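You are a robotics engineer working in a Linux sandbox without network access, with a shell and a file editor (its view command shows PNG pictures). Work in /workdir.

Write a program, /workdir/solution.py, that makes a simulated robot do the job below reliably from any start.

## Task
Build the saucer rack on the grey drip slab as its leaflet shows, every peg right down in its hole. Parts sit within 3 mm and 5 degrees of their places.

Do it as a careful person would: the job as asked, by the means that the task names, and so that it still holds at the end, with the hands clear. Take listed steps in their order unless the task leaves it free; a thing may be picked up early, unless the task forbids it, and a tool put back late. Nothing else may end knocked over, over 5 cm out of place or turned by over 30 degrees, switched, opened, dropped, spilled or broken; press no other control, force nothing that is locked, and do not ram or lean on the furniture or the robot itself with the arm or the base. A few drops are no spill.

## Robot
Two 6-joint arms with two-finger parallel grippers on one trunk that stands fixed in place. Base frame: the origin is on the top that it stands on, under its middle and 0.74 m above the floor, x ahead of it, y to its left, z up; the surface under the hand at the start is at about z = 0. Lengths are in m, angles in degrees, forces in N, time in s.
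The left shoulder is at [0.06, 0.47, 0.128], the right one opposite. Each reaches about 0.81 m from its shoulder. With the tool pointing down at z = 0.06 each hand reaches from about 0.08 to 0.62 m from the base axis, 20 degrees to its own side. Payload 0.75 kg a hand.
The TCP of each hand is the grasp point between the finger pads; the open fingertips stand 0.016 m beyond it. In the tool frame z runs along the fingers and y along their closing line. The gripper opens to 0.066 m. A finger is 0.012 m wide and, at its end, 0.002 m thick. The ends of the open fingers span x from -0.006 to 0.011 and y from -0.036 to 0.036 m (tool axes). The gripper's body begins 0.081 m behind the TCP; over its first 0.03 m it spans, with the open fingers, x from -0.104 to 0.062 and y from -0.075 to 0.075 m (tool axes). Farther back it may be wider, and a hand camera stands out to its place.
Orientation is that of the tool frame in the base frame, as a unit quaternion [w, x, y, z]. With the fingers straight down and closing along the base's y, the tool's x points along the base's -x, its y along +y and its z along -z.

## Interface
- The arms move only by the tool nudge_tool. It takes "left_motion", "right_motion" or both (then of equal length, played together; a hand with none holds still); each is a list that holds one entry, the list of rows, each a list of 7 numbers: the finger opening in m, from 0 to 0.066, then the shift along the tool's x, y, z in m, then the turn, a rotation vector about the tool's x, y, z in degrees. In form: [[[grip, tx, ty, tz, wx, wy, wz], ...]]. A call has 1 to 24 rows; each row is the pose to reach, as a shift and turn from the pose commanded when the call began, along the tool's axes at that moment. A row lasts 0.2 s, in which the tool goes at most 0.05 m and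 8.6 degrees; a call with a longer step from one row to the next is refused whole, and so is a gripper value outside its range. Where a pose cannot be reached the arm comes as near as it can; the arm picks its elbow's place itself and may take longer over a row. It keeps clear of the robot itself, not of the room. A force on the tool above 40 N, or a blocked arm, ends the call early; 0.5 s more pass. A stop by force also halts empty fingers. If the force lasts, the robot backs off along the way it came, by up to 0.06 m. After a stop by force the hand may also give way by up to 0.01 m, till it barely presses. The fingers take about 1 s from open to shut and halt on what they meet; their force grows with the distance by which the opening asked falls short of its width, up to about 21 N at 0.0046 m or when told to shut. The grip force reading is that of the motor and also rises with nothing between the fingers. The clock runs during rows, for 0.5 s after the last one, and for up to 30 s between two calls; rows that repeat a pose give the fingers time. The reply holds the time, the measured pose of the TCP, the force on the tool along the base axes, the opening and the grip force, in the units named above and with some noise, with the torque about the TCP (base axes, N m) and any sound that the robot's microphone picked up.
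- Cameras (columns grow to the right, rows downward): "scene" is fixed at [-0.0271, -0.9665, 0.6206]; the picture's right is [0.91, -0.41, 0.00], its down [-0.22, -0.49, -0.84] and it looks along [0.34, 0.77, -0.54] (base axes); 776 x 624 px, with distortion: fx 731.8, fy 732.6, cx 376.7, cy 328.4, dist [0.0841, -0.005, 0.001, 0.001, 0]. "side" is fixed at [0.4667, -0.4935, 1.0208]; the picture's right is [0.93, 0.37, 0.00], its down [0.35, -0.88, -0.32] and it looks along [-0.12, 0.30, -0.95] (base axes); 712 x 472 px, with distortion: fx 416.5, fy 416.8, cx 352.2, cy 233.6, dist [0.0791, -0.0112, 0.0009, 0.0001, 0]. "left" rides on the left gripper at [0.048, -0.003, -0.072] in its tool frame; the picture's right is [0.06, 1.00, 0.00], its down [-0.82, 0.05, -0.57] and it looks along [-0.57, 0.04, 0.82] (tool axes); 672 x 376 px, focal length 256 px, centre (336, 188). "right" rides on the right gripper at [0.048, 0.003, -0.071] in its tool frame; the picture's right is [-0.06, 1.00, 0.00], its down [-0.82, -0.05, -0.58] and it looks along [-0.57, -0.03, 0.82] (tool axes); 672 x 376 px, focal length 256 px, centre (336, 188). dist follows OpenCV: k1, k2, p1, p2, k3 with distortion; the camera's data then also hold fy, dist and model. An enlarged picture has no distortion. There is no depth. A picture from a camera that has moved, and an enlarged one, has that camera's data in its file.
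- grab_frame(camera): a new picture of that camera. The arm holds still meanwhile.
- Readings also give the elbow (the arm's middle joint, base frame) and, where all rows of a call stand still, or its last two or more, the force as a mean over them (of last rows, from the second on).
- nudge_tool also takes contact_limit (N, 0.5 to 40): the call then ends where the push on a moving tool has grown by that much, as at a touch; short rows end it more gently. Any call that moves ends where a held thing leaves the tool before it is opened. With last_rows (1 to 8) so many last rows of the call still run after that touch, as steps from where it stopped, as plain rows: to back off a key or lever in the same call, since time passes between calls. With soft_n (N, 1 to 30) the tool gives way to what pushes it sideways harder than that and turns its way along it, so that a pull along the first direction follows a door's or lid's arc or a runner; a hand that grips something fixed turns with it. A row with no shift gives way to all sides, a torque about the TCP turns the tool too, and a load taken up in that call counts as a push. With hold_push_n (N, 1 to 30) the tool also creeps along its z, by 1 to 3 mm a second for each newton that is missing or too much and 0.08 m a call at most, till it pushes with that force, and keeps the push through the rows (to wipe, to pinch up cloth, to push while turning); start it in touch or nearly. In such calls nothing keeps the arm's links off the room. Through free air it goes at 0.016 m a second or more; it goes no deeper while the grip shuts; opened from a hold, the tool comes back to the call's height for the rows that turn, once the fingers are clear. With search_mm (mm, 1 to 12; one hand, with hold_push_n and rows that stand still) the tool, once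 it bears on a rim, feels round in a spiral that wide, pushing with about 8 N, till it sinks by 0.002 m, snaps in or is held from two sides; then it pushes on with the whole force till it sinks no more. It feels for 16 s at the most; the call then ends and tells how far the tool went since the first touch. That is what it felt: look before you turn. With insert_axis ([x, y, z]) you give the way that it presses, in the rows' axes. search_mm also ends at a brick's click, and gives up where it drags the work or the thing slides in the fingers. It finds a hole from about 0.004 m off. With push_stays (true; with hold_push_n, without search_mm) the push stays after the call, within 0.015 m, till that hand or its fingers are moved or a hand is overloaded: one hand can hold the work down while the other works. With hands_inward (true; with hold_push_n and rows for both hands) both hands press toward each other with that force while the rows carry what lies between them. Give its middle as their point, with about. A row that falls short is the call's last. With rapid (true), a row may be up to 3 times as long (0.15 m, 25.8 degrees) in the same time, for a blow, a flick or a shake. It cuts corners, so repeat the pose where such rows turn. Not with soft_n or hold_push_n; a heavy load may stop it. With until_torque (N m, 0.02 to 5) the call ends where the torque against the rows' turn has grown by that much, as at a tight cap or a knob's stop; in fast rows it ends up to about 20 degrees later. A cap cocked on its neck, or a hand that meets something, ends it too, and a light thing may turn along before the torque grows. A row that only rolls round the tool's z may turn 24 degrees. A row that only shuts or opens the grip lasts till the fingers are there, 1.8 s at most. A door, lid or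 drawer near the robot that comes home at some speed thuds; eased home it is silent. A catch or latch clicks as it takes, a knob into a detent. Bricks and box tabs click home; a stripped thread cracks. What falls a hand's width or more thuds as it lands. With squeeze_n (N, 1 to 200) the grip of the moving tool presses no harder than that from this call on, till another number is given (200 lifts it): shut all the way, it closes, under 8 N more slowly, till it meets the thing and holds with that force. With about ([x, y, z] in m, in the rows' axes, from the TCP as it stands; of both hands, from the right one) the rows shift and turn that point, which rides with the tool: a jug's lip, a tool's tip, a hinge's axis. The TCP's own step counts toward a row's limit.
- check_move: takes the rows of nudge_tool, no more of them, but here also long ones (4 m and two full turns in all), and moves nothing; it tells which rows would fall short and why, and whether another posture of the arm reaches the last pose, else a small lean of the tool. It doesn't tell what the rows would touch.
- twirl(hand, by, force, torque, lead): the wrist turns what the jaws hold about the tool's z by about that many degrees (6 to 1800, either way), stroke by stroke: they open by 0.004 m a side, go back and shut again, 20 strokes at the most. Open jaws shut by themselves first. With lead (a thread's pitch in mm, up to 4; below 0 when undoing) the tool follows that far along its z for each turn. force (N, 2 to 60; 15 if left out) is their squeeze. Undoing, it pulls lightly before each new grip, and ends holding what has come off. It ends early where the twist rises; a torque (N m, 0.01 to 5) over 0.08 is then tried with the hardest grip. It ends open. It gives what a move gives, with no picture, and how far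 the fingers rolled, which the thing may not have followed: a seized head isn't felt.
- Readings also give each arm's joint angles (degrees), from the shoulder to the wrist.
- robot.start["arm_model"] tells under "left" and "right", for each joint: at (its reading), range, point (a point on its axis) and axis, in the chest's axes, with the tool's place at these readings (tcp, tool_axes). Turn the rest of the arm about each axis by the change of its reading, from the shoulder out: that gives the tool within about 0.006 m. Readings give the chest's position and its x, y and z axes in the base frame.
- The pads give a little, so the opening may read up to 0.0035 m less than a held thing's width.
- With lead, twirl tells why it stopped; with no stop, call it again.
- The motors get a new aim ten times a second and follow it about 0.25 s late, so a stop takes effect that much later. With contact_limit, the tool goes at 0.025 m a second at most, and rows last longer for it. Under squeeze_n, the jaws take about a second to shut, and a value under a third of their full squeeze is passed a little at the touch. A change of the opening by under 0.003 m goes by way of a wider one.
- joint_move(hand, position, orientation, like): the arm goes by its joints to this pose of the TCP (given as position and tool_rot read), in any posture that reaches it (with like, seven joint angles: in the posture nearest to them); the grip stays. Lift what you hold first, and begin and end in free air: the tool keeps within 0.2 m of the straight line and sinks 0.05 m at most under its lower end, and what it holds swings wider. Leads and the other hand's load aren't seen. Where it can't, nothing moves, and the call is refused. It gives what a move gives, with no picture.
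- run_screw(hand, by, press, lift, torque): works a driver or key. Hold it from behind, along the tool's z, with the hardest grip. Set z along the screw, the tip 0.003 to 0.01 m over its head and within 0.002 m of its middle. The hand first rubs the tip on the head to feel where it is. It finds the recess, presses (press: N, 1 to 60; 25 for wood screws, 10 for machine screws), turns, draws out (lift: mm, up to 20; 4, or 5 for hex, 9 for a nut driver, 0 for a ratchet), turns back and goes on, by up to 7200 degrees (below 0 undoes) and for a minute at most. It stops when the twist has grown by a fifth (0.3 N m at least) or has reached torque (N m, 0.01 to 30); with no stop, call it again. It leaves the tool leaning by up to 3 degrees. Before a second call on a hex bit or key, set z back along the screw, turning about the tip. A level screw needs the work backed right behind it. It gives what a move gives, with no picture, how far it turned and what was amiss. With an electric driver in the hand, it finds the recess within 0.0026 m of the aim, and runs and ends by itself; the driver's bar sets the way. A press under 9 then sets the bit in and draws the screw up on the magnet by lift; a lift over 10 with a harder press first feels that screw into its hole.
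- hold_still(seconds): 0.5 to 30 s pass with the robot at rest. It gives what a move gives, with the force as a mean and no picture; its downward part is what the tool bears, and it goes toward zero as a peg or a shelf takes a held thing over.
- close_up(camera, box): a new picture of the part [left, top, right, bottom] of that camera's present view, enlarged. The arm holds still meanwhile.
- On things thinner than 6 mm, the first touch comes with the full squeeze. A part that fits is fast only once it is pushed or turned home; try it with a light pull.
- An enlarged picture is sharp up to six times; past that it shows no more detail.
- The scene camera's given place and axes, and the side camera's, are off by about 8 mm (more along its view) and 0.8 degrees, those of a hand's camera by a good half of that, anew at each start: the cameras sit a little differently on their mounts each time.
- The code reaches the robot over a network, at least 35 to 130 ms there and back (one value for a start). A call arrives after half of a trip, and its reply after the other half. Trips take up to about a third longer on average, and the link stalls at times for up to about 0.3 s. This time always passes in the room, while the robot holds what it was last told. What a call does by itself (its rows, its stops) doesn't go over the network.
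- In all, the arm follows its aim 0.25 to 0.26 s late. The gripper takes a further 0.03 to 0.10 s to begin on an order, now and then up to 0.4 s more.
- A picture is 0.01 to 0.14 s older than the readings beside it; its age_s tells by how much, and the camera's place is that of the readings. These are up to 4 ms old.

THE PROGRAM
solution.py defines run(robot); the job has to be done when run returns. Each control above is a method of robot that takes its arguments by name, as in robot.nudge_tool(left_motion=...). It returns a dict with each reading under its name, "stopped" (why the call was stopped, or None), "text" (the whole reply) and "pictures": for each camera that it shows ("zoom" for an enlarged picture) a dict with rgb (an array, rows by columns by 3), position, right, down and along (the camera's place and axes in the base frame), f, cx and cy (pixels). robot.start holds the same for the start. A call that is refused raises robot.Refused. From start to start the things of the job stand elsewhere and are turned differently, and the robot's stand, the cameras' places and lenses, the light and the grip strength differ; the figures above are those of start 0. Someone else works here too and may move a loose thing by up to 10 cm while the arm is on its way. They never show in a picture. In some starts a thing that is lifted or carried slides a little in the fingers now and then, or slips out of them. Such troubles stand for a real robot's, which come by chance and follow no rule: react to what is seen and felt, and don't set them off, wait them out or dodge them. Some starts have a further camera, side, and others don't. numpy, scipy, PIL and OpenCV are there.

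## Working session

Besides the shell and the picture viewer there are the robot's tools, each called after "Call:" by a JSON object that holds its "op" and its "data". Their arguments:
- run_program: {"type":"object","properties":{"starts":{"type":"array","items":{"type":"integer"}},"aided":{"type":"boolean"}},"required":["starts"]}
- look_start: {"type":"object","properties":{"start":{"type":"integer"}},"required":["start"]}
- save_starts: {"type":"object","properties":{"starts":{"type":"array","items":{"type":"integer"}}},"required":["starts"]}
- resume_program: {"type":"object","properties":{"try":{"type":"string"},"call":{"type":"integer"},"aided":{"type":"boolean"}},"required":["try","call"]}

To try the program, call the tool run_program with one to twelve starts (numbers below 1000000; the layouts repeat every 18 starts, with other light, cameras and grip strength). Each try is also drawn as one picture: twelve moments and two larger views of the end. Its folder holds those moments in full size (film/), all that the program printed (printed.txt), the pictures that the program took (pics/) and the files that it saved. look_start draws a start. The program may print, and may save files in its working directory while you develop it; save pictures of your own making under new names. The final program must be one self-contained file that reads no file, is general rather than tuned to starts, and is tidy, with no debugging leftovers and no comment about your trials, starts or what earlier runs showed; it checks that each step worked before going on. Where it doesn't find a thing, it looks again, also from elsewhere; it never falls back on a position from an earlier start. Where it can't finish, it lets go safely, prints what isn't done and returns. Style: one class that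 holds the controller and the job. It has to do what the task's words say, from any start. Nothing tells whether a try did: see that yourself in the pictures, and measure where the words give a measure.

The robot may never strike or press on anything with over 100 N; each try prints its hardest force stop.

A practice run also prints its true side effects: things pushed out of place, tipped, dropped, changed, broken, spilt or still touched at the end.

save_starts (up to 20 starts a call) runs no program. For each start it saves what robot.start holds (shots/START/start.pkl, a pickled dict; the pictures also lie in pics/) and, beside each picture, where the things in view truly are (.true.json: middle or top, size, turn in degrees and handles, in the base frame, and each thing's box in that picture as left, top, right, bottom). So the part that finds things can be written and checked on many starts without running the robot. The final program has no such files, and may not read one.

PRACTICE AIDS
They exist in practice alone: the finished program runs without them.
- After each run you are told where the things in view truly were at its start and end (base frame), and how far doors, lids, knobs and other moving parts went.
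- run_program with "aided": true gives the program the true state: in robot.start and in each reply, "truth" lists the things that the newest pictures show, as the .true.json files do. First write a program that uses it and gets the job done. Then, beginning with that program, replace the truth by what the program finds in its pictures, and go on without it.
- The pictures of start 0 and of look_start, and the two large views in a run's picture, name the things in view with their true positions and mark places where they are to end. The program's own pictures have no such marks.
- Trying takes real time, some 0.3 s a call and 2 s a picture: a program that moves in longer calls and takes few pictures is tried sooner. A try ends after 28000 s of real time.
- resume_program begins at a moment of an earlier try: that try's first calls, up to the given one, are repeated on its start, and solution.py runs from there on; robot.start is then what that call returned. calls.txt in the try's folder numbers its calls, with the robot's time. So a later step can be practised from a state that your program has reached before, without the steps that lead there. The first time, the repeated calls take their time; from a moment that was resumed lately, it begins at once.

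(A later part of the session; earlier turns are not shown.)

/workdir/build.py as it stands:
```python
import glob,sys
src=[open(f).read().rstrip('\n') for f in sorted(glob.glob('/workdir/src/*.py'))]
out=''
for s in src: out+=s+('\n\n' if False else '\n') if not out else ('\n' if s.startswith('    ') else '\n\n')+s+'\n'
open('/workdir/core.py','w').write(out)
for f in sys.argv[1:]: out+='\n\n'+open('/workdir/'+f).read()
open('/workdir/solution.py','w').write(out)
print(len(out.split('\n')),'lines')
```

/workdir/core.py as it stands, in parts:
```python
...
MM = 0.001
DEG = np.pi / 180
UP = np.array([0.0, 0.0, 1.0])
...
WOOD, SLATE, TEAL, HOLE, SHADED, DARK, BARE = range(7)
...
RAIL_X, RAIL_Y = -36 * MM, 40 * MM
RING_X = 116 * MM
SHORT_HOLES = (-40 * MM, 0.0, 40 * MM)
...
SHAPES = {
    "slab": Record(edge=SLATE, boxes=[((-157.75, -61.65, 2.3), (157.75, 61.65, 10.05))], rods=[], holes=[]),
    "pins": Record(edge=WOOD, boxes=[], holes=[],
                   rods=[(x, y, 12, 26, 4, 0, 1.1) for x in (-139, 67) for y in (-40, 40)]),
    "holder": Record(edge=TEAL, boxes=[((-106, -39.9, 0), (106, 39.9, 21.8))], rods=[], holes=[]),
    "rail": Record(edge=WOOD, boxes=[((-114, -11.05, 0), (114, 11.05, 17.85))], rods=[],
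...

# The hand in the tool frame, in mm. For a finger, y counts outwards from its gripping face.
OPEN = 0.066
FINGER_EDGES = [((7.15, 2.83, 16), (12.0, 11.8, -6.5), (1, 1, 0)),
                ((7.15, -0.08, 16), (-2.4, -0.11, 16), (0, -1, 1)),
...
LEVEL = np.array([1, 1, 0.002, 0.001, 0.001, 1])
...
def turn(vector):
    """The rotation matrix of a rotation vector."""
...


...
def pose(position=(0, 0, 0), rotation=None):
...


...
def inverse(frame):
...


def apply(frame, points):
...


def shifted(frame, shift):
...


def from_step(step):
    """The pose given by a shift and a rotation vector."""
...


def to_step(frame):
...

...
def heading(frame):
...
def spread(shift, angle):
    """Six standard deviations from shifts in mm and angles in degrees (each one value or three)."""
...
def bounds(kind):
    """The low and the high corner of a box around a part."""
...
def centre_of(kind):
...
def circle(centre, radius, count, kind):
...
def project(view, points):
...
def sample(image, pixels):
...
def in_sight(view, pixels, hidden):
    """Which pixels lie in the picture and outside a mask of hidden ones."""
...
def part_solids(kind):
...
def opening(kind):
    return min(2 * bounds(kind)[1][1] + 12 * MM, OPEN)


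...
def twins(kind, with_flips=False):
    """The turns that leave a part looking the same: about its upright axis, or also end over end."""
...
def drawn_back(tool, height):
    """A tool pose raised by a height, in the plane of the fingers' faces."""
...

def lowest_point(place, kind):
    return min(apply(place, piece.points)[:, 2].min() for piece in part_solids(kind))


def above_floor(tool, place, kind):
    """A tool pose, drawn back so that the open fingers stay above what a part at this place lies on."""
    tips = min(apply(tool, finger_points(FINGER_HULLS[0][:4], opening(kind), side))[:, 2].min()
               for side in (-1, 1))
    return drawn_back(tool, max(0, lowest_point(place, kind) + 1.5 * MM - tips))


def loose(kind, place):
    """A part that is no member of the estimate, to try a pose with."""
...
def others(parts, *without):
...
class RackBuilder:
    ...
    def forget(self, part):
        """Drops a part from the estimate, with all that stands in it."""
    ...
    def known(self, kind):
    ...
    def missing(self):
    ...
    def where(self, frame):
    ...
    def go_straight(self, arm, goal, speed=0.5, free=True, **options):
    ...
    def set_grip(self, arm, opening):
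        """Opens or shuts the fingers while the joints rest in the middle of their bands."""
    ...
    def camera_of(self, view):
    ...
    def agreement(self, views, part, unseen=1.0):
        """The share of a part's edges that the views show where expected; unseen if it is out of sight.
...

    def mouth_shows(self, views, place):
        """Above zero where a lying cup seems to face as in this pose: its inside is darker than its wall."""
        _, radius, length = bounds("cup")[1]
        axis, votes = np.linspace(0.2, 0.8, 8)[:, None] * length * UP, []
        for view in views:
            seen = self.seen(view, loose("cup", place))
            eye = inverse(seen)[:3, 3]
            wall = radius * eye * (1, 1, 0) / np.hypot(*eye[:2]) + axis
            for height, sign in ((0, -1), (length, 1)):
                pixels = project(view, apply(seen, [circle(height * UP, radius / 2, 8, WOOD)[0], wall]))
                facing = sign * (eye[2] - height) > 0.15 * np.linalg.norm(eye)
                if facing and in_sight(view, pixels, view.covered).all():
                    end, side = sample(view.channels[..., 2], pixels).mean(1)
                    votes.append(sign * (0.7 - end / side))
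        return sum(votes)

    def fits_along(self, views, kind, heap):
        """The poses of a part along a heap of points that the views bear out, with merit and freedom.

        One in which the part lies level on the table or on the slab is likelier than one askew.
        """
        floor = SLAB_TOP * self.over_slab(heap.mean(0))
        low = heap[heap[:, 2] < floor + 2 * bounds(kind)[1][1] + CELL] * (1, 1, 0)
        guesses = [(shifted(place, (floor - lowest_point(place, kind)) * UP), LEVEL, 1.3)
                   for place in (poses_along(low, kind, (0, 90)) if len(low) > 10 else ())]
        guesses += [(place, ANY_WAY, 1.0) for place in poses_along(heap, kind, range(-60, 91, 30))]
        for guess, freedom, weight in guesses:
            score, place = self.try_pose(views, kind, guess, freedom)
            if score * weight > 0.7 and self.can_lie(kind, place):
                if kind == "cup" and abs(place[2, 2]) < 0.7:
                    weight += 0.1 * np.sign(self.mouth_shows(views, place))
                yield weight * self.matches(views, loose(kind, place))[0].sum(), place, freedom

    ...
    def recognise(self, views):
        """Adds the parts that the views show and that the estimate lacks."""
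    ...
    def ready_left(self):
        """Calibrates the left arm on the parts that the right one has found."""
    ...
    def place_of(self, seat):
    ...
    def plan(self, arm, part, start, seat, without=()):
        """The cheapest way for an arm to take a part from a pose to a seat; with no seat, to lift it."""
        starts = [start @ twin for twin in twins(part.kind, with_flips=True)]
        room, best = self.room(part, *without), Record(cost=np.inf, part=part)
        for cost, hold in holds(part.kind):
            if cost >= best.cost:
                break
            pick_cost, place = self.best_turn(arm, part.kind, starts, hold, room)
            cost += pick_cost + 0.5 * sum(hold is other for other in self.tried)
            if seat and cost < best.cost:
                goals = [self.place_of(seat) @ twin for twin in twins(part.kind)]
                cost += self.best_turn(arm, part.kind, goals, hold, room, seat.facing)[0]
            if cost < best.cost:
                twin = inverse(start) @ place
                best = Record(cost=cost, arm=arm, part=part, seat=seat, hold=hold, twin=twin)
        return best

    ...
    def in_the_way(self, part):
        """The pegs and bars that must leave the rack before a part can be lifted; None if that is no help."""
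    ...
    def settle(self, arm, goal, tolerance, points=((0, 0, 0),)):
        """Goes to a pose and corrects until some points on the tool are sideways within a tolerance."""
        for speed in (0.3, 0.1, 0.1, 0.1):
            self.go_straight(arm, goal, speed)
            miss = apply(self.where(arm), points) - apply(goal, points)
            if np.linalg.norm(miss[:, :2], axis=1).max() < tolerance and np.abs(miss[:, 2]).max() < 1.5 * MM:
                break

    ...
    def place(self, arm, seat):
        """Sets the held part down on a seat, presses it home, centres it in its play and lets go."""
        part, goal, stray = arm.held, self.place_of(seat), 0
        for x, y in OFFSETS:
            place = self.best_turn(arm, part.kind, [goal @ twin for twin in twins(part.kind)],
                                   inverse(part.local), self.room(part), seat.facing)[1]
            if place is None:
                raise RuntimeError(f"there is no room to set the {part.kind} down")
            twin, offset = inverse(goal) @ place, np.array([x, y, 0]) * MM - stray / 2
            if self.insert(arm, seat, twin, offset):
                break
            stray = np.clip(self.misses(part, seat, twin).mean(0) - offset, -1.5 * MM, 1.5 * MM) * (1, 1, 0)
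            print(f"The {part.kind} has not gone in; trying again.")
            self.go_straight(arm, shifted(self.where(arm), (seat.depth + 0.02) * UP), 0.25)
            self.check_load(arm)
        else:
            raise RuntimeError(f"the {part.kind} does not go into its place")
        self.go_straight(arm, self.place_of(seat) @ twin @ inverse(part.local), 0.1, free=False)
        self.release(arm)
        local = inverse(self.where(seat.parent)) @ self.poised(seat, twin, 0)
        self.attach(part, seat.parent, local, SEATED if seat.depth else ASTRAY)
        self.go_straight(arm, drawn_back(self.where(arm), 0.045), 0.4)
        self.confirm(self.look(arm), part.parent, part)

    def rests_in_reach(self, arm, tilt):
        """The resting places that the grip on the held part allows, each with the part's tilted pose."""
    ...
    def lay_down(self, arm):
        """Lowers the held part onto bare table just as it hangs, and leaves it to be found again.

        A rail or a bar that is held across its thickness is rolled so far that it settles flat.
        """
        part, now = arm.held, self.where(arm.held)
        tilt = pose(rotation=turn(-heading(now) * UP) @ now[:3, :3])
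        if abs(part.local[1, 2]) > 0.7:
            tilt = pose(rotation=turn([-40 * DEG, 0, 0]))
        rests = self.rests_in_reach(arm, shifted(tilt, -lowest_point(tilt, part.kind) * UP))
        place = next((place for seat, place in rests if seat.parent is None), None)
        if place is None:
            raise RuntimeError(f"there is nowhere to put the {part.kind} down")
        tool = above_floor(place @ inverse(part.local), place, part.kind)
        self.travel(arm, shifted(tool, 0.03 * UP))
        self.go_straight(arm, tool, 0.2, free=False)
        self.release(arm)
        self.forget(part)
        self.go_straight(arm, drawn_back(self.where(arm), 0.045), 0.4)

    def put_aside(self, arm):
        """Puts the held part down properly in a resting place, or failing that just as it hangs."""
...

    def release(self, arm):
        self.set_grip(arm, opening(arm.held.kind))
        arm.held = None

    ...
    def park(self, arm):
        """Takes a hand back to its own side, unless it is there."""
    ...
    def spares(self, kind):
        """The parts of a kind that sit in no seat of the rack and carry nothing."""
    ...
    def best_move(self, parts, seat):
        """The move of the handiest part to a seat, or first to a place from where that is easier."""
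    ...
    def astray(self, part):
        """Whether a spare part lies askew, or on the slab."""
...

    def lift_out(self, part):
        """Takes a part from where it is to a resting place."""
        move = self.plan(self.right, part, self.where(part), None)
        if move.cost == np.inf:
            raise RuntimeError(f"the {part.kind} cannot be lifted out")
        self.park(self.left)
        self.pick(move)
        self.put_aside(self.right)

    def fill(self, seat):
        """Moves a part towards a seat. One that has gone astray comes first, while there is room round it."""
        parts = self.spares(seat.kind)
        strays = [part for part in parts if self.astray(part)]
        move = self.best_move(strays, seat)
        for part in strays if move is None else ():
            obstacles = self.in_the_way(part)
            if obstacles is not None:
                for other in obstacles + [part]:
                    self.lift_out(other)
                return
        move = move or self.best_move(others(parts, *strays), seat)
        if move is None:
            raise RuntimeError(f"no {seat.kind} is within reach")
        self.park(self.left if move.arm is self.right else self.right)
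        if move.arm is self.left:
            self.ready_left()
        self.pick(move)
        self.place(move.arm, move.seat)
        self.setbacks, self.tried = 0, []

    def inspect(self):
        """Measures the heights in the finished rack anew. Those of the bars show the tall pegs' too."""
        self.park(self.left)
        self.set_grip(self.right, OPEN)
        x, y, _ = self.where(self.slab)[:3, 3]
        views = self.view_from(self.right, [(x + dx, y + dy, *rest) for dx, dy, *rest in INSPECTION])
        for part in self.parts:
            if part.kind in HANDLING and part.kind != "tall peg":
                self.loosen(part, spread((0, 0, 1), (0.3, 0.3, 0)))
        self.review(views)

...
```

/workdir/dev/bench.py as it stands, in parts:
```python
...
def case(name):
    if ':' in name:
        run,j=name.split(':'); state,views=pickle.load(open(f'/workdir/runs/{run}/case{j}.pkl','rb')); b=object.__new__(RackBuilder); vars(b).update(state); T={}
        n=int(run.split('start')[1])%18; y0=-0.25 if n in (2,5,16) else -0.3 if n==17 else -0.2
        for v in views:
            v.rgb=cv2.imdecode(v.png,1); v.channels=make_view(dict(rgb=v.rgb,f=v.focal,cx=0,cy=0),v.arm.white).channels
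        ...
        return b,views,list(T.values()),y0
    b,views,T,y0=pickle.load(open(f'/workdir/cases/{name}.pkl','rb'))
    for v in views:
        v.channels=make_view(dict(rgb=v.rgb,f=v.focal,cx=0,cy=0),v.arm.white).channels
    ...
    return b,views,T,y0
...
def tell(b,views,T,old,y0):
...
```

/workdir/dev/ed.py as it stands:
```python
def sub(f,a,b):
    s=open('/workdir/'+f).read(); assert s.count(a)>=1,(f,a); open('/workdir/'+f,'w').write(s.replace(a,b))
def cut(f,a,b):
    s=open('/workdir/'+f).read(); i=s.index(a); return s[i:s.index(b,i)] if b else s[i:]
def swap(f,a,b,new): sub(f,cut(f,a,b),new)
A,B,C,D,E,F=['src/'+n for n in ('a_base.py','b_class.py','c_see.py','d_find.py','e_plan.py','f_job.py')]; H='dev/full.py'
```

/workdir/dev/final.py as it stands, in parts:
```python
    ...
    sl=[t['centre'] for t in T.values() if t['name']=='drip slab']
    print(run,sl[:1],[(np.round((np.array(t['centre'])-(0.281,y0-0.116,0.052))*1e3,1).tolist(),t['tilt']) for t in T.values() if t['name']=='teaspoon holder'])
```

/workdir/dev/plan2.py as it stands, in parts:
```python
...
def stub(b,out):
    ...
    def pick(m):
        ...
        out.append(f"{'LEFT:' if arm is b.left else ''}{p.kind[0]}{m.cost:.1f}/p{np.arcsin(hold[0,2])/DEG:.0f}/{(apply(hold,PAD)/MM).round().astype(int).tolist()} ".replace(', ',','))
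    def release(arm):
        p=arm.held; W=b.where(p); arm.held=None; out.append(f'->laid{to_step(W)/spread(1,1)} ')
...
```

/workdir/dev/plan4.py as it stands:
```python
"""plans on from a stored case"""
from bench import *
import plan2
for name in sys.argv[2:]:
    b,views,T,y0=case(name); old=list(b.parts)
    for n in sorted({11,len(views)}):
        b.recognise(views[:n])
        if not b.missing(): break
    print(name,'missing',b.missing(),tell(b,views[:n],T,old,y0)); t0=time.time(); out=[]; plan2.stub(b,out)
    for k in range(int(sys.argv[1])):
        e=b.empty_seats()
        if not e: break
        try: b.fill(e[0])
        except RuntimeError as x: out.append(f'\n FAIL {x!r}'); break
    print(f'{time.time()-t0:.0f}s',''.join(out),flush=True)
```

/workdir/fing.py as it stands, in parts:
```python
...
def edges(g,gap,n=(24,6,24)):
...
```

View /tmp/m.png

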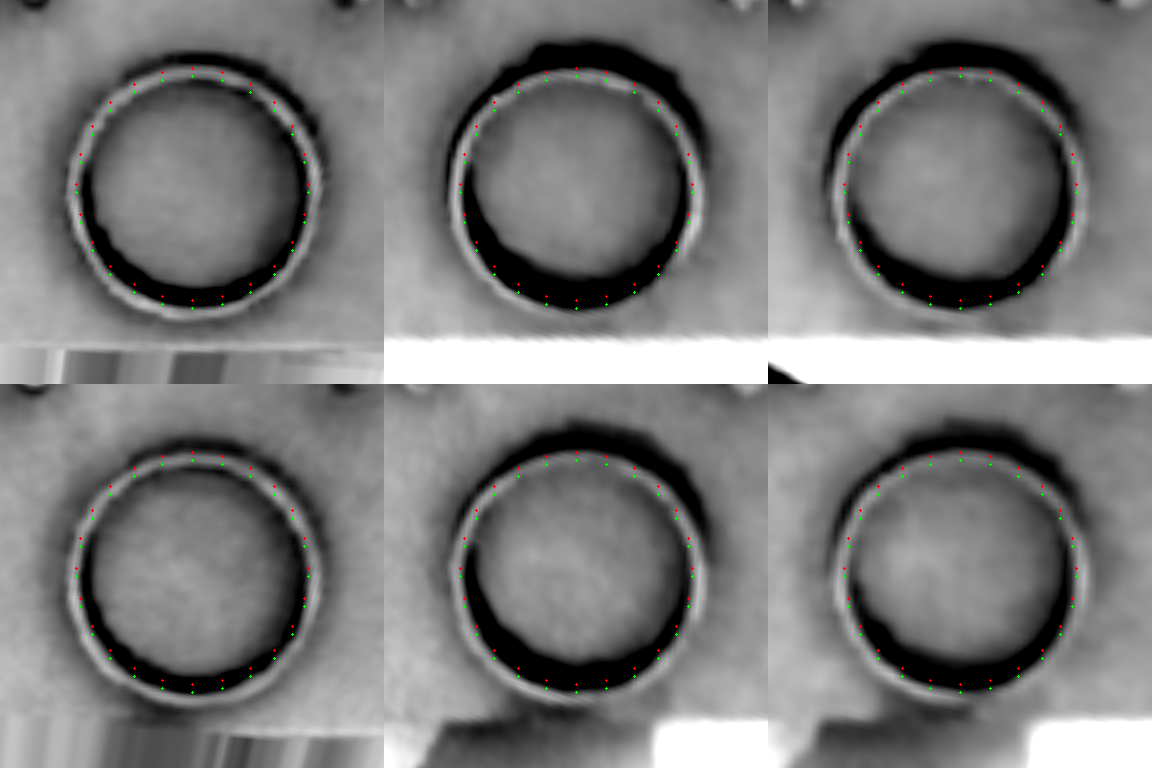

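```bash
cd /workdir/dev; cat > e1.py <<'EOF'
from ed import *
sub(A,"RING_X = 116 * MM","RING_X = 118 * MM")
sub(A,'''def lowest_point(place, kind):
    return min(apply(place, piece.points)[:, 2].min() for piece in part_solids(kind))
''','''def lowest_point(place, kind):
    return min(apply(place, piece.points)[:, 2].min() for piece in part_solids(kind))


def rolled(place, kind, angle):
    """The pose of a rail or a bar after it has rolled up onto one of its long edges."""
    centre = pose(centre_of(kind))
    result = place @ centre @ from_step([0, 0, 0, angle, 0, 0]) @ inverse(centre)
    return shifted(result, (lowest_point(place, kind) - lowest_point(result, kind)) * UP)
''')
sub(E,'''        """The cheapest way for an arm to take a part from a pose to a seat; with no seat, to lift it."""
        starts = [start @ twin for twin in twins(part.kind, with_flips=True)]
''','''        """The cheapest way for an arm to take a part from a pose to a seat; with no seat, to lift it.

        Just to lift it, the hand may come in aslant, since a rail or a bar rolls square to the fingers.
        """
        angles = (0, -12, 12) if seat is None and SHAPES[part.kind].boxes else (0,)
        starts = [rolled(start, part.kind, angle * DEG) @ twin
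                  for angle in angles for twin in twins(part.kind, with_flips=True)]
''')
sub(F,"for speed in (0.3, 0.1, 0.1, 0.1):","for speed in [0.3] + [0.1] * 6:")
sub(F,'''        """Sets the held part down on a seat, presses it home, centres it in its play and lets go."""
        part, goal, stray = arm.held, self.place_of(seat), 0
''','''        """Sets the held part down on a seat, presses it home, centres it in its play and lets go.

        An arm that presses down gives way outwards, so it aims a little inwards.
        """
        part, goal, stray = arm.held, self.place_of(seat), 0
        inward = (arm.shoulder - goal[:3, 3]) * (1, 1, 0)
        inward *= 0.35 * MM / np.linalg.norm(inward)
''')
sub(F,"np.array([x, y, 0]) * MM - stray / 2","np.array([x, y, 0]) * MM + inward - stray / 2")
sub(F,'''        tilt = pose(rotation=turn(-heading(now) * UP) @ now[:3, :3])
        if abs(part.local[1, 2]) > 0.7:
            tilt = pose(rotation=turn([-40 * DEG, 0, 0]))
        rests = self.rests_in_reach(arm, shifted(tilt, -lowest_point(tilt, part.kind) * UP))
        place = next((place for seat, place in rests if seat.parent is None), None)
''','''        tilt = pose(rotation=turn(-heading(now) * UP) @ now[:3, :3])
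        tilt = shifted(tilt, -lowest_point(tilt, part.kind) * UP)
        if abs(part.local[1, 2]) > 0.7:
            tilt = rolled(np.eye(4), part.kind, -35 * DEG)
        place = next((place for seat, place in self.rests_in_reach(arm, tilt) if seat.parent is None), None)
''')
sub(F,"        tool = above_floor(place @ inverse(part.local), place, part.kind)\n","        tool = place @ inverse(part.local)\n")
sub(F,'''        self.go_straight(arm, tool, 0.2, free=False)
        self.release(arm)
        self.forget(part)
        self.go_straight(arm, drawn_back(self.where(arm), 0.045), 0.4)
''','''        self.go_straight(arm, tool, 0.2, free=False)
        self.release(arm, 6 * MM)
        self.forget(part)
        self.go_straight(arm, drawn_back(self.where(arm), 0.045), 0.2)
''')
sub(F,'''    def release(self, arm):
        self.set_grip(arm, opening(arm.held.kind))
''','''    def release(self, arm, play=PLAY):
        self.set_grip(arm, min(arm.width + play, OPEN))
''')
sub(A,"OPEN = 0.066\n","OPEN = 0.066\n")
sub(A,"min(2 * bounds(kind)[1][1] + 12 * MM, OPEN)","min(2 * bounds(kind)[1][1] + PLAY, OPEN)")
sub(A,'''# The hand in the tool frame, in mm. For a finger, y counts outwards from its gripping face.
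OPEN = 0.066
''','''# The widest opening of the fingers, and by how much they open wider than a part.
OPEN, PLAY = 66 * MM, 12 * MM
# The hand in the tool frame, in mm. For a finger, y counts outwards from its gripping face.
''')
swap(F,'''    def fill(self, seat):''','''    def inspect(self):''','''    def carry_out(self, move):
        self.park(self.left if move.arm is self.right else self.right)
        if move.arm is self.left:
            self.ready_left()
        self.pick(move)
        self.place(move.arm, move.seat)
        self.setbacks, self.tried = 0, []

    def fill(self, seat):
        """Moves a part towards a seat. One that has gone astray comes first, while there is room round it."""
        parts = self.spares(seat.kind)
        strays = [part for part in parts if self.astray(part)]
        for group in (strays, others(parts, *strays)):
            move = self.best_move(group, seat)
            if move is not None:
                return self.carry_out(move)
            for part in group:
                obstacles = self.in_the_way(part)
                if obstacles is not None:
                    self.setbacks += 1
                    return self.lift_out(obstacles + [part])
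        raise RuntimeError(f"no {seat.kind} is within reach")

''')
swap(F,'''    def lift_out(self, part):''','''    def carry_out(self''','''    def lift_out(self, parts):
        """Takes parts from where they are to resting places, one after the other."""
        self.park(self.left)
        for part in parts:
            move = self.plan(self.right, part, self.where(part), None)
            if move.cost == np.inf:
                raise RuntimeError(f"the {part.kind} cannot be lifted out")
            self.pick(move)
            self.put_aside(self.right)

''')
sub('dev/plan2.py',"def release(arm):","def release(arm,play=0):")
EOF
python3 e1.py; cd ..; python3 build.py; python3 -c "print(66*0.001<=0.066, 66*0.001)"; python3 dev/lint.py | grep -v "{'self'}"; grep -h CASE runs/015_start128/trace.txt runs/015_start143/trace.txt runs/015_start137/trace.txt
```

```text
1991 lines
True 0.066
unused ['__init__']
attrs only stored []
  43.6 c25     CASE 0 11 ['holder', 'rail', 'rail', 'cup', 'bar', 'bar', 'tall peg', 'tall peg', 'tall peg', 'tall peg', 'short peg', 'short peg', 'short peg', 'short peg', 'short peg', 'short peg']
 134.6 c64     CASE 1 11 ['rail']
 222.8 c105    CASE 2 11 ['rail']
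 307.5 c146    CASE 3 11 ['rail']
 963.6 c606    CASE 4 11 ['bar']
1078.0 c667    CASE 5 11 []
1132.9 c696    CASE 6 11 []
1188.2 c725    CASE 7 11 []
  42.3 c24     CASE 0 11 ['holder', 'rail', 'rail', 'cup', 'bar', 'bar', 'tall peg', 'tall peg', 'tall peg', 'tall peg', 'short peg', 'short peg', 'short peg', 'short peg', 'short peg', 'short peg']
 140.4 c64     CASE 1 11 ['rail']
 241.8 c101    CASE 2 11 ['rail']
 815.7 c482    CASE 3 11 ['bar']
 895.3 c519    CASE 4 11 ['bar']
1070.4 c611    CASE 5 11 ['cup']
1194.0 c665    CASE 6 11 ['cup']
  45.5 c25     CASE 0 11 ['holder', 'rail', 'rail', 'cup', 'bar', 'bar', 'tall peg', 'tall peg', 'tall peg', 'tall peg', 'short peg', 'short peg', 'short peg', 'short peg', 'short peg', 'short peg']
 178.2 c87     CASE 1 11 ['rail']
 739.8 c457    CASE 2 11 ['bar']
 842.5 c496    CASE 3 11 ['bar']
 944.4 c535    CASE 4 11 ['bar']
1043.8 c573    CASE 5 11 ['bar']
1145.2 c612    CASE 6 11 ['bar']
1245.3 c648    CASE 7 11 ['bar']
1421.0 c742    CASE 8 11 ['cup']
```

```bash
cd /workdir/dev; export OMP_NUM_THREADS=1; (timeout 500 python3 plan4.py 4 015_start128:4 015_start137:3 > /tmp/a.txt 2>&1 &); cat > cup4.py <<'EOF'
from bench import *
for name in sys.argv[1:]:
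    b,views,T,y0=case(name); old=list(b.parts); ms=b.mouth_shows; fa=b.fits_along; keep=[]
    def f(views,kind,heap):
        for m,place,fr in fa(views,kind,heap):
            print('  fit',round(m,1),to_step(place)/spread(1,1),place[:3,2],'mouth',round(ms(views,place),2),'agree',round(b.agreement(views,loose(kind,place)),2),'level' if fr is LEVEL else ''); keep.append(place); yield m,place,fr
    b.fits_along=f; b.recognise(views[:11]); print(name,tell(b,views[:11],T,old,y0))
    c=apply(keep[0],centre_of('cup')); ims=[]
    for v in views[:11]:
        p=project(v,apply(inverse(b.camera_of(v)),c))
        if (p>0).all() and (p<v.size).all(): ims.append(cv2.resize(cv2.getRectSubPix(v.rgb,(110,110),tuple(p)),None,fx=2,fy=2,interpolation=cv2.INTER_CUBIC)[...,::-1])
    cv2.imwrite('/tmp/m.png',np.hstack(ims))
EOF
python3 cup4.py 015_start143:5; sleep 20; cat /tmp/a.txt
```

```text
  fit 330.4 [ 389.57 -580.6    27.01   55.22  101.28  112.11] [ 0.67  0.74 -0.  ] mouth 0.06 agree 1.0 level
  fit 282.0 [ 443.22 -521.46   27.01   37.32  -84.27   37.32] [-0.67 -0.74  0.  ] mouth -0.06 agree 1.0 level
015_start143:5  cup in None [ 422. -562.   27.] lean 90 agree 1.00 | err [ 0.1  0.4 -0.2] tilt 90 axis [0.69 0.73 0.  ]
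015_start128:4 missing []  bar in None [ 365. -199.    6.] lean 0 agree 0.72 | err [ 0.1  0.  -0.2] tilt 0
6s b0.3/p0/[0,0,8] b1.7/p0/[15,0,8] ->rest[ 0.36 -0.46] b0.1/p0/[0,0,8] c0.1/p0/[0,0,62] <z36>
```

View /tmp/m.png

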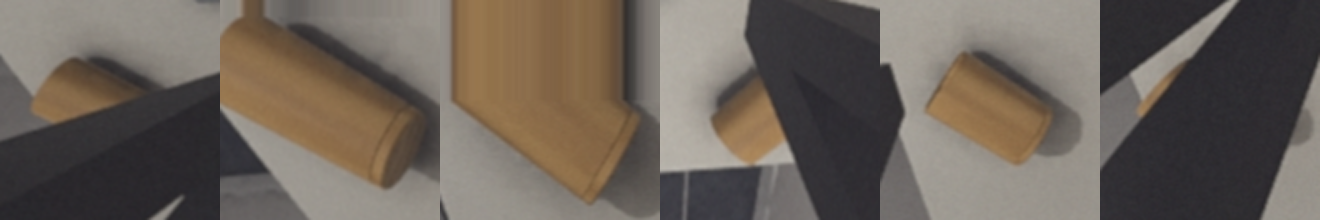

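```bash
cd /workdir/dev; export OMP_NUM_THREADS=1; cat /tmp/a.txt; cat > cup5.py <<'EOF'
from bench import *
names=[f[:-4] for f in sorted(os.listdir('/workdir/cases'))]+['015_start143:5','015_start137:8','015_start126:3','015_start141:4','015_start140:4']
rows=[]
for name in names:
    try: b,views,T,y0=case(name)
    except Exception as e: print(name,e); continue
    if 'cup' not in b.missing() or len(b.missing())>2 or not any(t['name']=='teaspoon holder' and 45<t['tilt']<135 and t['centre'][2]>0 for t in T): continue
    b.recognise(views[:11])
    if not b.known('cup'): print(name,'none'); continue
    place=b.where(b.known('cup')[0]); _, radius, length = bounds("cup")[1]; axis=np.linspace(0.2, 0.8, 8)[:, None] * length * UP
    for view in views:
        seen = b.seen(view, loose("cup", place)); eye = inverse(seen)[:3, 3]
        wall = radius * eye * (1, 1, 0) / np.hypot(*eye[:2]) + axis
        for height, sign in ((0, -1), (length, 1)):
            pixels = project(view, apply(seen, [circle(height * UP, radius / 2, 8, WOOD)[0], wall]))
            if sign * (eye[2] - height) > 0.15 * np.linalg.norm(eye) and in_sight(view, pixels, view.covered).all():
                end, side = sample(view.channels[..., 2], pixels); fac=sign * (eye[2] - height)/np.linalg.norm(eye)
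                rim=sample(view.channels[...,2],project(view,apply(seen,[circle(height*UP,0.0255,16,WOOD)[0]])))[0]
                print(name,len(rows),sign,f'facing {fac:.2f} end {end.mean():.2f} min {end.min():.2f} side {side.mean():.2f} ratio {end.mean()/side.mean():.2f} rim {np.median(rim):.2f} e/rim {end.mean()/np.median(rim):.2f}',flush=True)
                im=cv2.resize(cv2.getRectSubPix(view.rgb,(80,80),tuple(pixels[0].mean(0))),None,fx=2,fy=2,interpolation=cv2.INTER_CUBIC)[...,::-1].copy()
                cv2.putText(im,str(len(rows)),(2,14),0,0.5,(255,0,0),2); rows.append(im)
rows+=[rows[0]*0]*(-len(rows)%8)
cv2.imwrite('/tmp/m.png',np.vstack([np.hstack(rows[i:i+8]) for i in range(0,len(rows),8)]))
EOF
timeout 570 python3 cup5.py
```

```text
015_start128:4 missing []  bar in None [ 365. -199.    6.] lean 0 agree 0.72 | err [ 0.1  0.  -0.2] tilt 0
6s b0.3/p0/[0,0,8] b1.7/p0/[15,0,8] ->rest[ 0.36 -0.46] b0.1/p0/[0,0,8] c0.1/p0/[0,0,62] <z36>
015_start137:3 missing []  bar in None [ 414. -339.    9.] lean 90 agree 0.83 | err [ 0.1 -0.5 -0.2] tilt 90
4s b6.1/p0/[0,-7,6] ->laid[ 450.   -336.56    5.11   -0.     54.13 -171.67] b0.2/p0/[0,0,8] b0.2/p0/[0,0,8] c0.1/p0/[0,0,62] <z35>
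014_108_6 0 -1 facing 0.19 end 0.47 min 0.44 side 0.62 ratio 0.75 rim 0.47 e/rim 1.00
014_113_2 1 1 facing 0.30 end 0.34 min 0.31 side 0.73 ratio 0.46 rim 0.53 e/rim 0.63
014_119_3 2 1 facing 0.34 end 0.27 min 0.25 side 0.69 ratio 0.40 rim 0.42 e/rim 0.66
014_119_3 3 -1 facing 0.19 end 0.69 min 0.64 side 0.77 ratio 0.90 rim 0.74 e/rim 0.93
014_119_3 4 -1 facing 0.24 end 0.71 min 0.63 side 0.74 ratio 0.96 rim 0.78 e/rim 0.91
014_119_3 5 -1 facing 0.33 end 0.63 min 0.56 side 0.55 ratio 1.14 rim 0.64 e/rim 0.98
014_119_3 6 1 facing 0.29 end 0.28 min 0.26 side 0.70 ratio 0.40 rim 0.41 e/rim 0.68
014_123_3 7 1 facing 0.39 end 0.43 min 0.38 side 0.84 ratio 0.51 rim 0.50 e/rim 0.86
014_123_3 8 1 facing 0.27 end 0.41 min 0.37 side 0.77 ratio 0.53 rim 0.48 e/rim 0.84
014_123_3 9 1 facing 0.38 end 0.40 min 0.36 side 0.80 ratio 0.50 rim 0.45 e/rim 0.89
014_123_3 10 1 facing 0.23 end 0.43 min 0.41 side 0.81 ratio 0.53 rim 0.51 e/rim 0.86
014_125_4 11 1 facing 0.39 end 0.39 min 0.29 side 0.64 ratio 0.61 rim 0.58 e/rim 0.67
015_start143:5 12 1 facing 0.19 end 0.47 min 0.43 side 0.74 ratio 0.64 rim 0.48 e/rim 0.99
```

View /tmp/m.png

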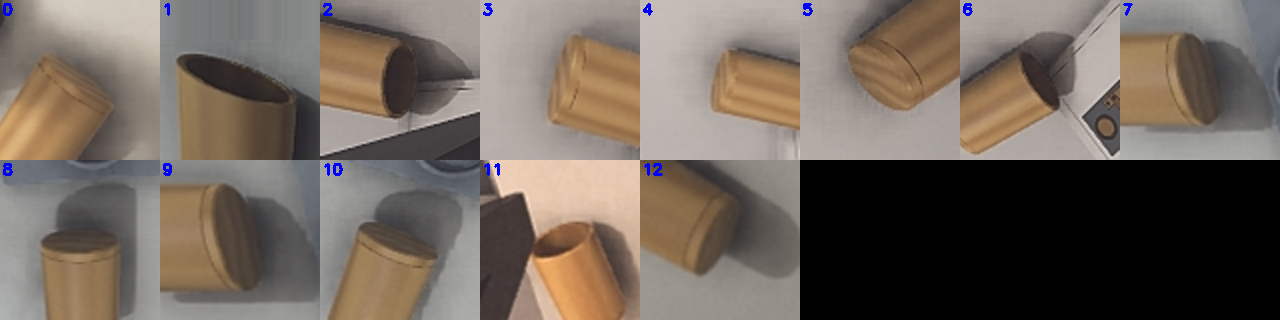

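```bash
cd /workdir/dev; cat > e1.py <<'EOF'
from ed import *
swap(D,'''    def mouth_shows(self''','''    def fits_along(self''','''    def mouth_shows(self, views, place):
        """Above zero where a lying cup seems to face as in this pose: its inside is darker than its rim."""
        _, radius, length = bounds("cup")[1]
        votes = []
        for view in views:
            seen = self.seen(view, loose("cup", place))
            eye = inverse(seen)[:3, 3]
            for height, sign in ((0, -1), (length, 1)):
                rings = [circle(height * UP, share * radius, 16, WOOD)[0] for share in (0.5, 0.945)]
                pixels = project(view, apply(seen, rings))
                facing = sign * (eye[2] - height) > 0.15 * np.linalg.norm(eye)
                if facing and in_sight(view, pixels, view.covered).all():
                    inside, rim = np.median(sample(view.channels[..., 2], pixels), 1)
                    votes.append(sign * (0.77 - inside / rim))
        return sum(votes)

''')
EOF
python3 e1.py; cd ..; python3 build.py; cd dev; export OMP_NUM_THREADS=1; (python3 bench.py 014_123_3 014_125_4 014_119_3 > /tmp/a.txt 2>&1 &); python3 bench.py 014_108_6 014_113_2; python3 cup4.py 015_start143:5; sleep 5; cat /tmp/a.txt; sed -n '1250,1500p' ../runs/015_start137/trace.txt | grep -E "PICK|PLACE|NEW|FORGET|PRINT" | cut -c1-150
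```

```text
1991 lines
014_108_6 11  15s  cup in None [ 174. -343.   27.] lean 90 agree 1.00 | err [-0.   0.1 -0.3] tilt 90 axis [ 0.73 -0.69 -0.  ]
014_113_2 11  15s  cup in None [ 226. -467.   27.] lean 90 agree 0.95 | err [-0.6 -0.  -0.2] tilt 90 axis [-0.86  0.51  0.  ]
  fit 283.2 [ 389.57 -580.6    27.01   55.22  101.28  112.11] [ 0.67  0.74 -0.  ] mouth -0.22 agree 1.0 level
  fit 329.0 [ 443.22 -521.46   27.01   37.32  -84.27   37.32] [-0.67 -0.74  0.  ] mouth 0.21 agree 1.0 level
015_start143:5  cup in None [ 422. -562.   27.] lean 90 agree 1.00 | err [ 0.   0.3 -0.2] tilt 90 axis [-0.69 -0.73 -0.  ]
014_119_3 11  15s  cup in None [ 503. -428.   27.] lean 90 agree 0.97 | err [ 0.7 -0.  -0.1] tilt 90 axis [ 0.34  0.94 -0.  ]
014_123_3 11  12s  cup in None [ 265. -432.   27.] lean 90 agree 1.00 | err [ 0.4 -0.2 -0.2] tilt 90 axis [-0.05 -1.   -0.  ]
014_125_4 11  14s  cup in None [ 468. -596.   27.] lean 90 agree 1.00 | err [-0.3 -0.2 -0.2] tilt 90 axis [-0.99 -0.16 -0.  ]
1145.2 c612  PICK right bar#33 [489.9 -361.6 8.9] pitch 10 [0.0 -6.8 5.9] yaw 0 cost 6.5 real 1475
1197.8 c624    FORGET bar#33 [423.0 -343.0 8.8]
1245.3 c648    NEW bar#34 in None [426.0 -344.0 0.0 0.0 0.0 42.5]
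1245.3 c648  PICK right bar#34 [425.8 -343.5 -0.0] pitch 0 [15.0 0.0 7.5] yaw 0 cost 0.5 real 1568
1268.5 c657  PLACE right bar slab#5 [284.5 -79.3 112.1]
1297.8 c674  PICK right bar#12 [431.2 -433.5 -0.4] pitch 0 [0.0 0.0 7.5] yaw 180 cost 0.2 real 1633
1314.3 c684  PLACE right bar slab#5 [286.2 -239.3 112.1]
1350.3 c705  PICK right cup#10 [305.3 -442.9 0.1] pitch 0 [0.0 0.0 62.0] yaw 0 cost 0.1 real 1700
1364.8 c714  PLACE right cup slab#5 [286.9 -311.2 12.1]
1370.7 c715  PRINT Setback: the cup has left the fingers.
1374.0 c717    FORGET cup#10 [304.8 -367.9 36.8]
1421.0 c742    NEW cup#35 in None [306.0 -412.0 0.0 0.0 0.0 0.0]
1421.0 c742  PICK right cup#35 [305.7 -411.2 0.0] pitch 10 [0.0 0.0 62.0] yaw 15 cost 0.4 real 1769
1441.7 c750  PLACE right cup slab#5 [287.0 -311.3 12.1]
```

View /workdir/runs/015_start134/film.png

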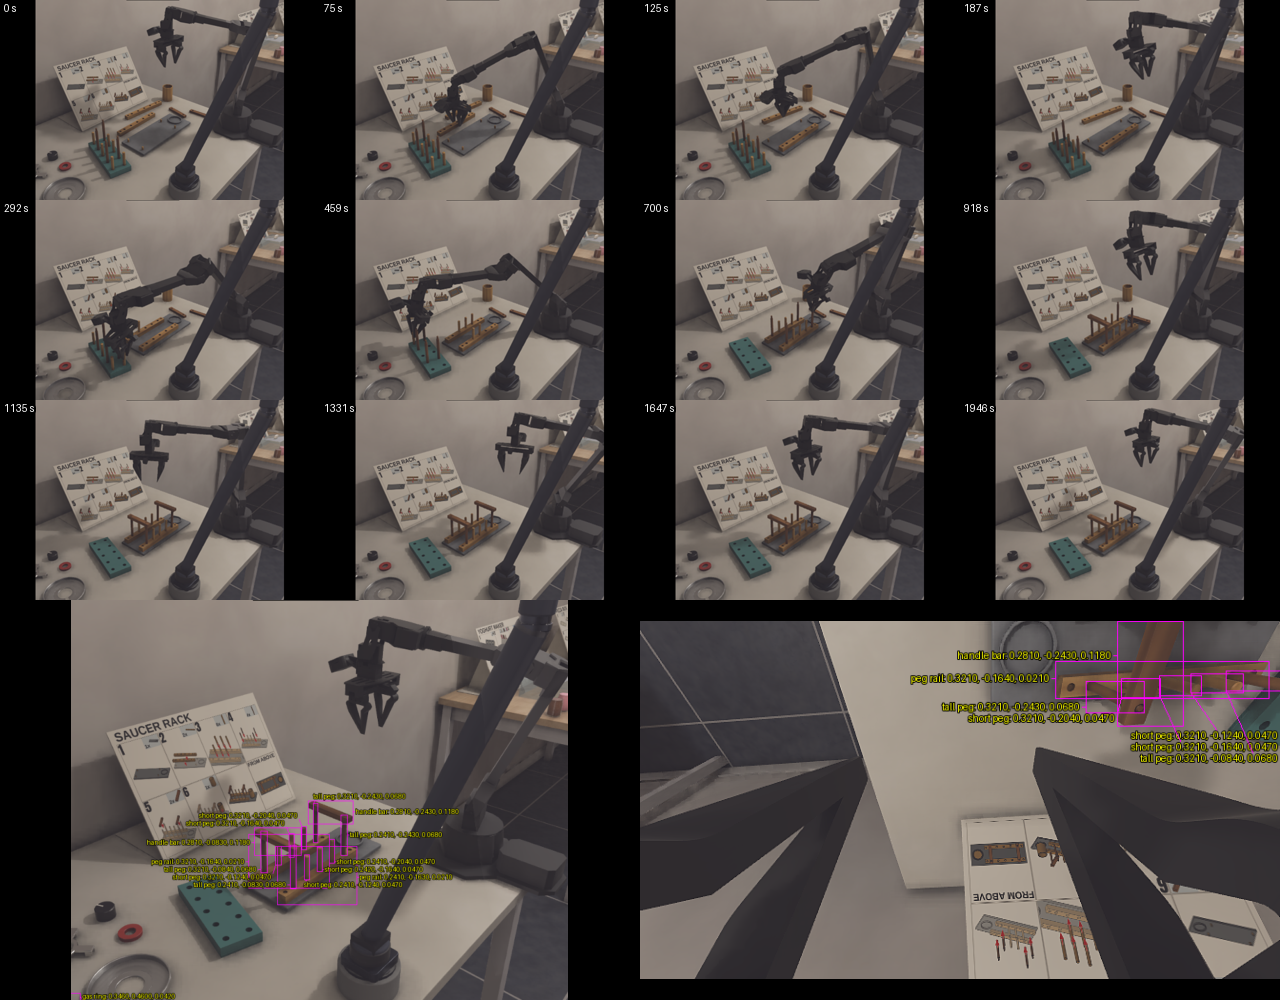

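```bash
cd /workdir; python3 build.py dev/rec.py dev/full.py; cp core.py dev/core016.py
```

```text
2108 lines
```

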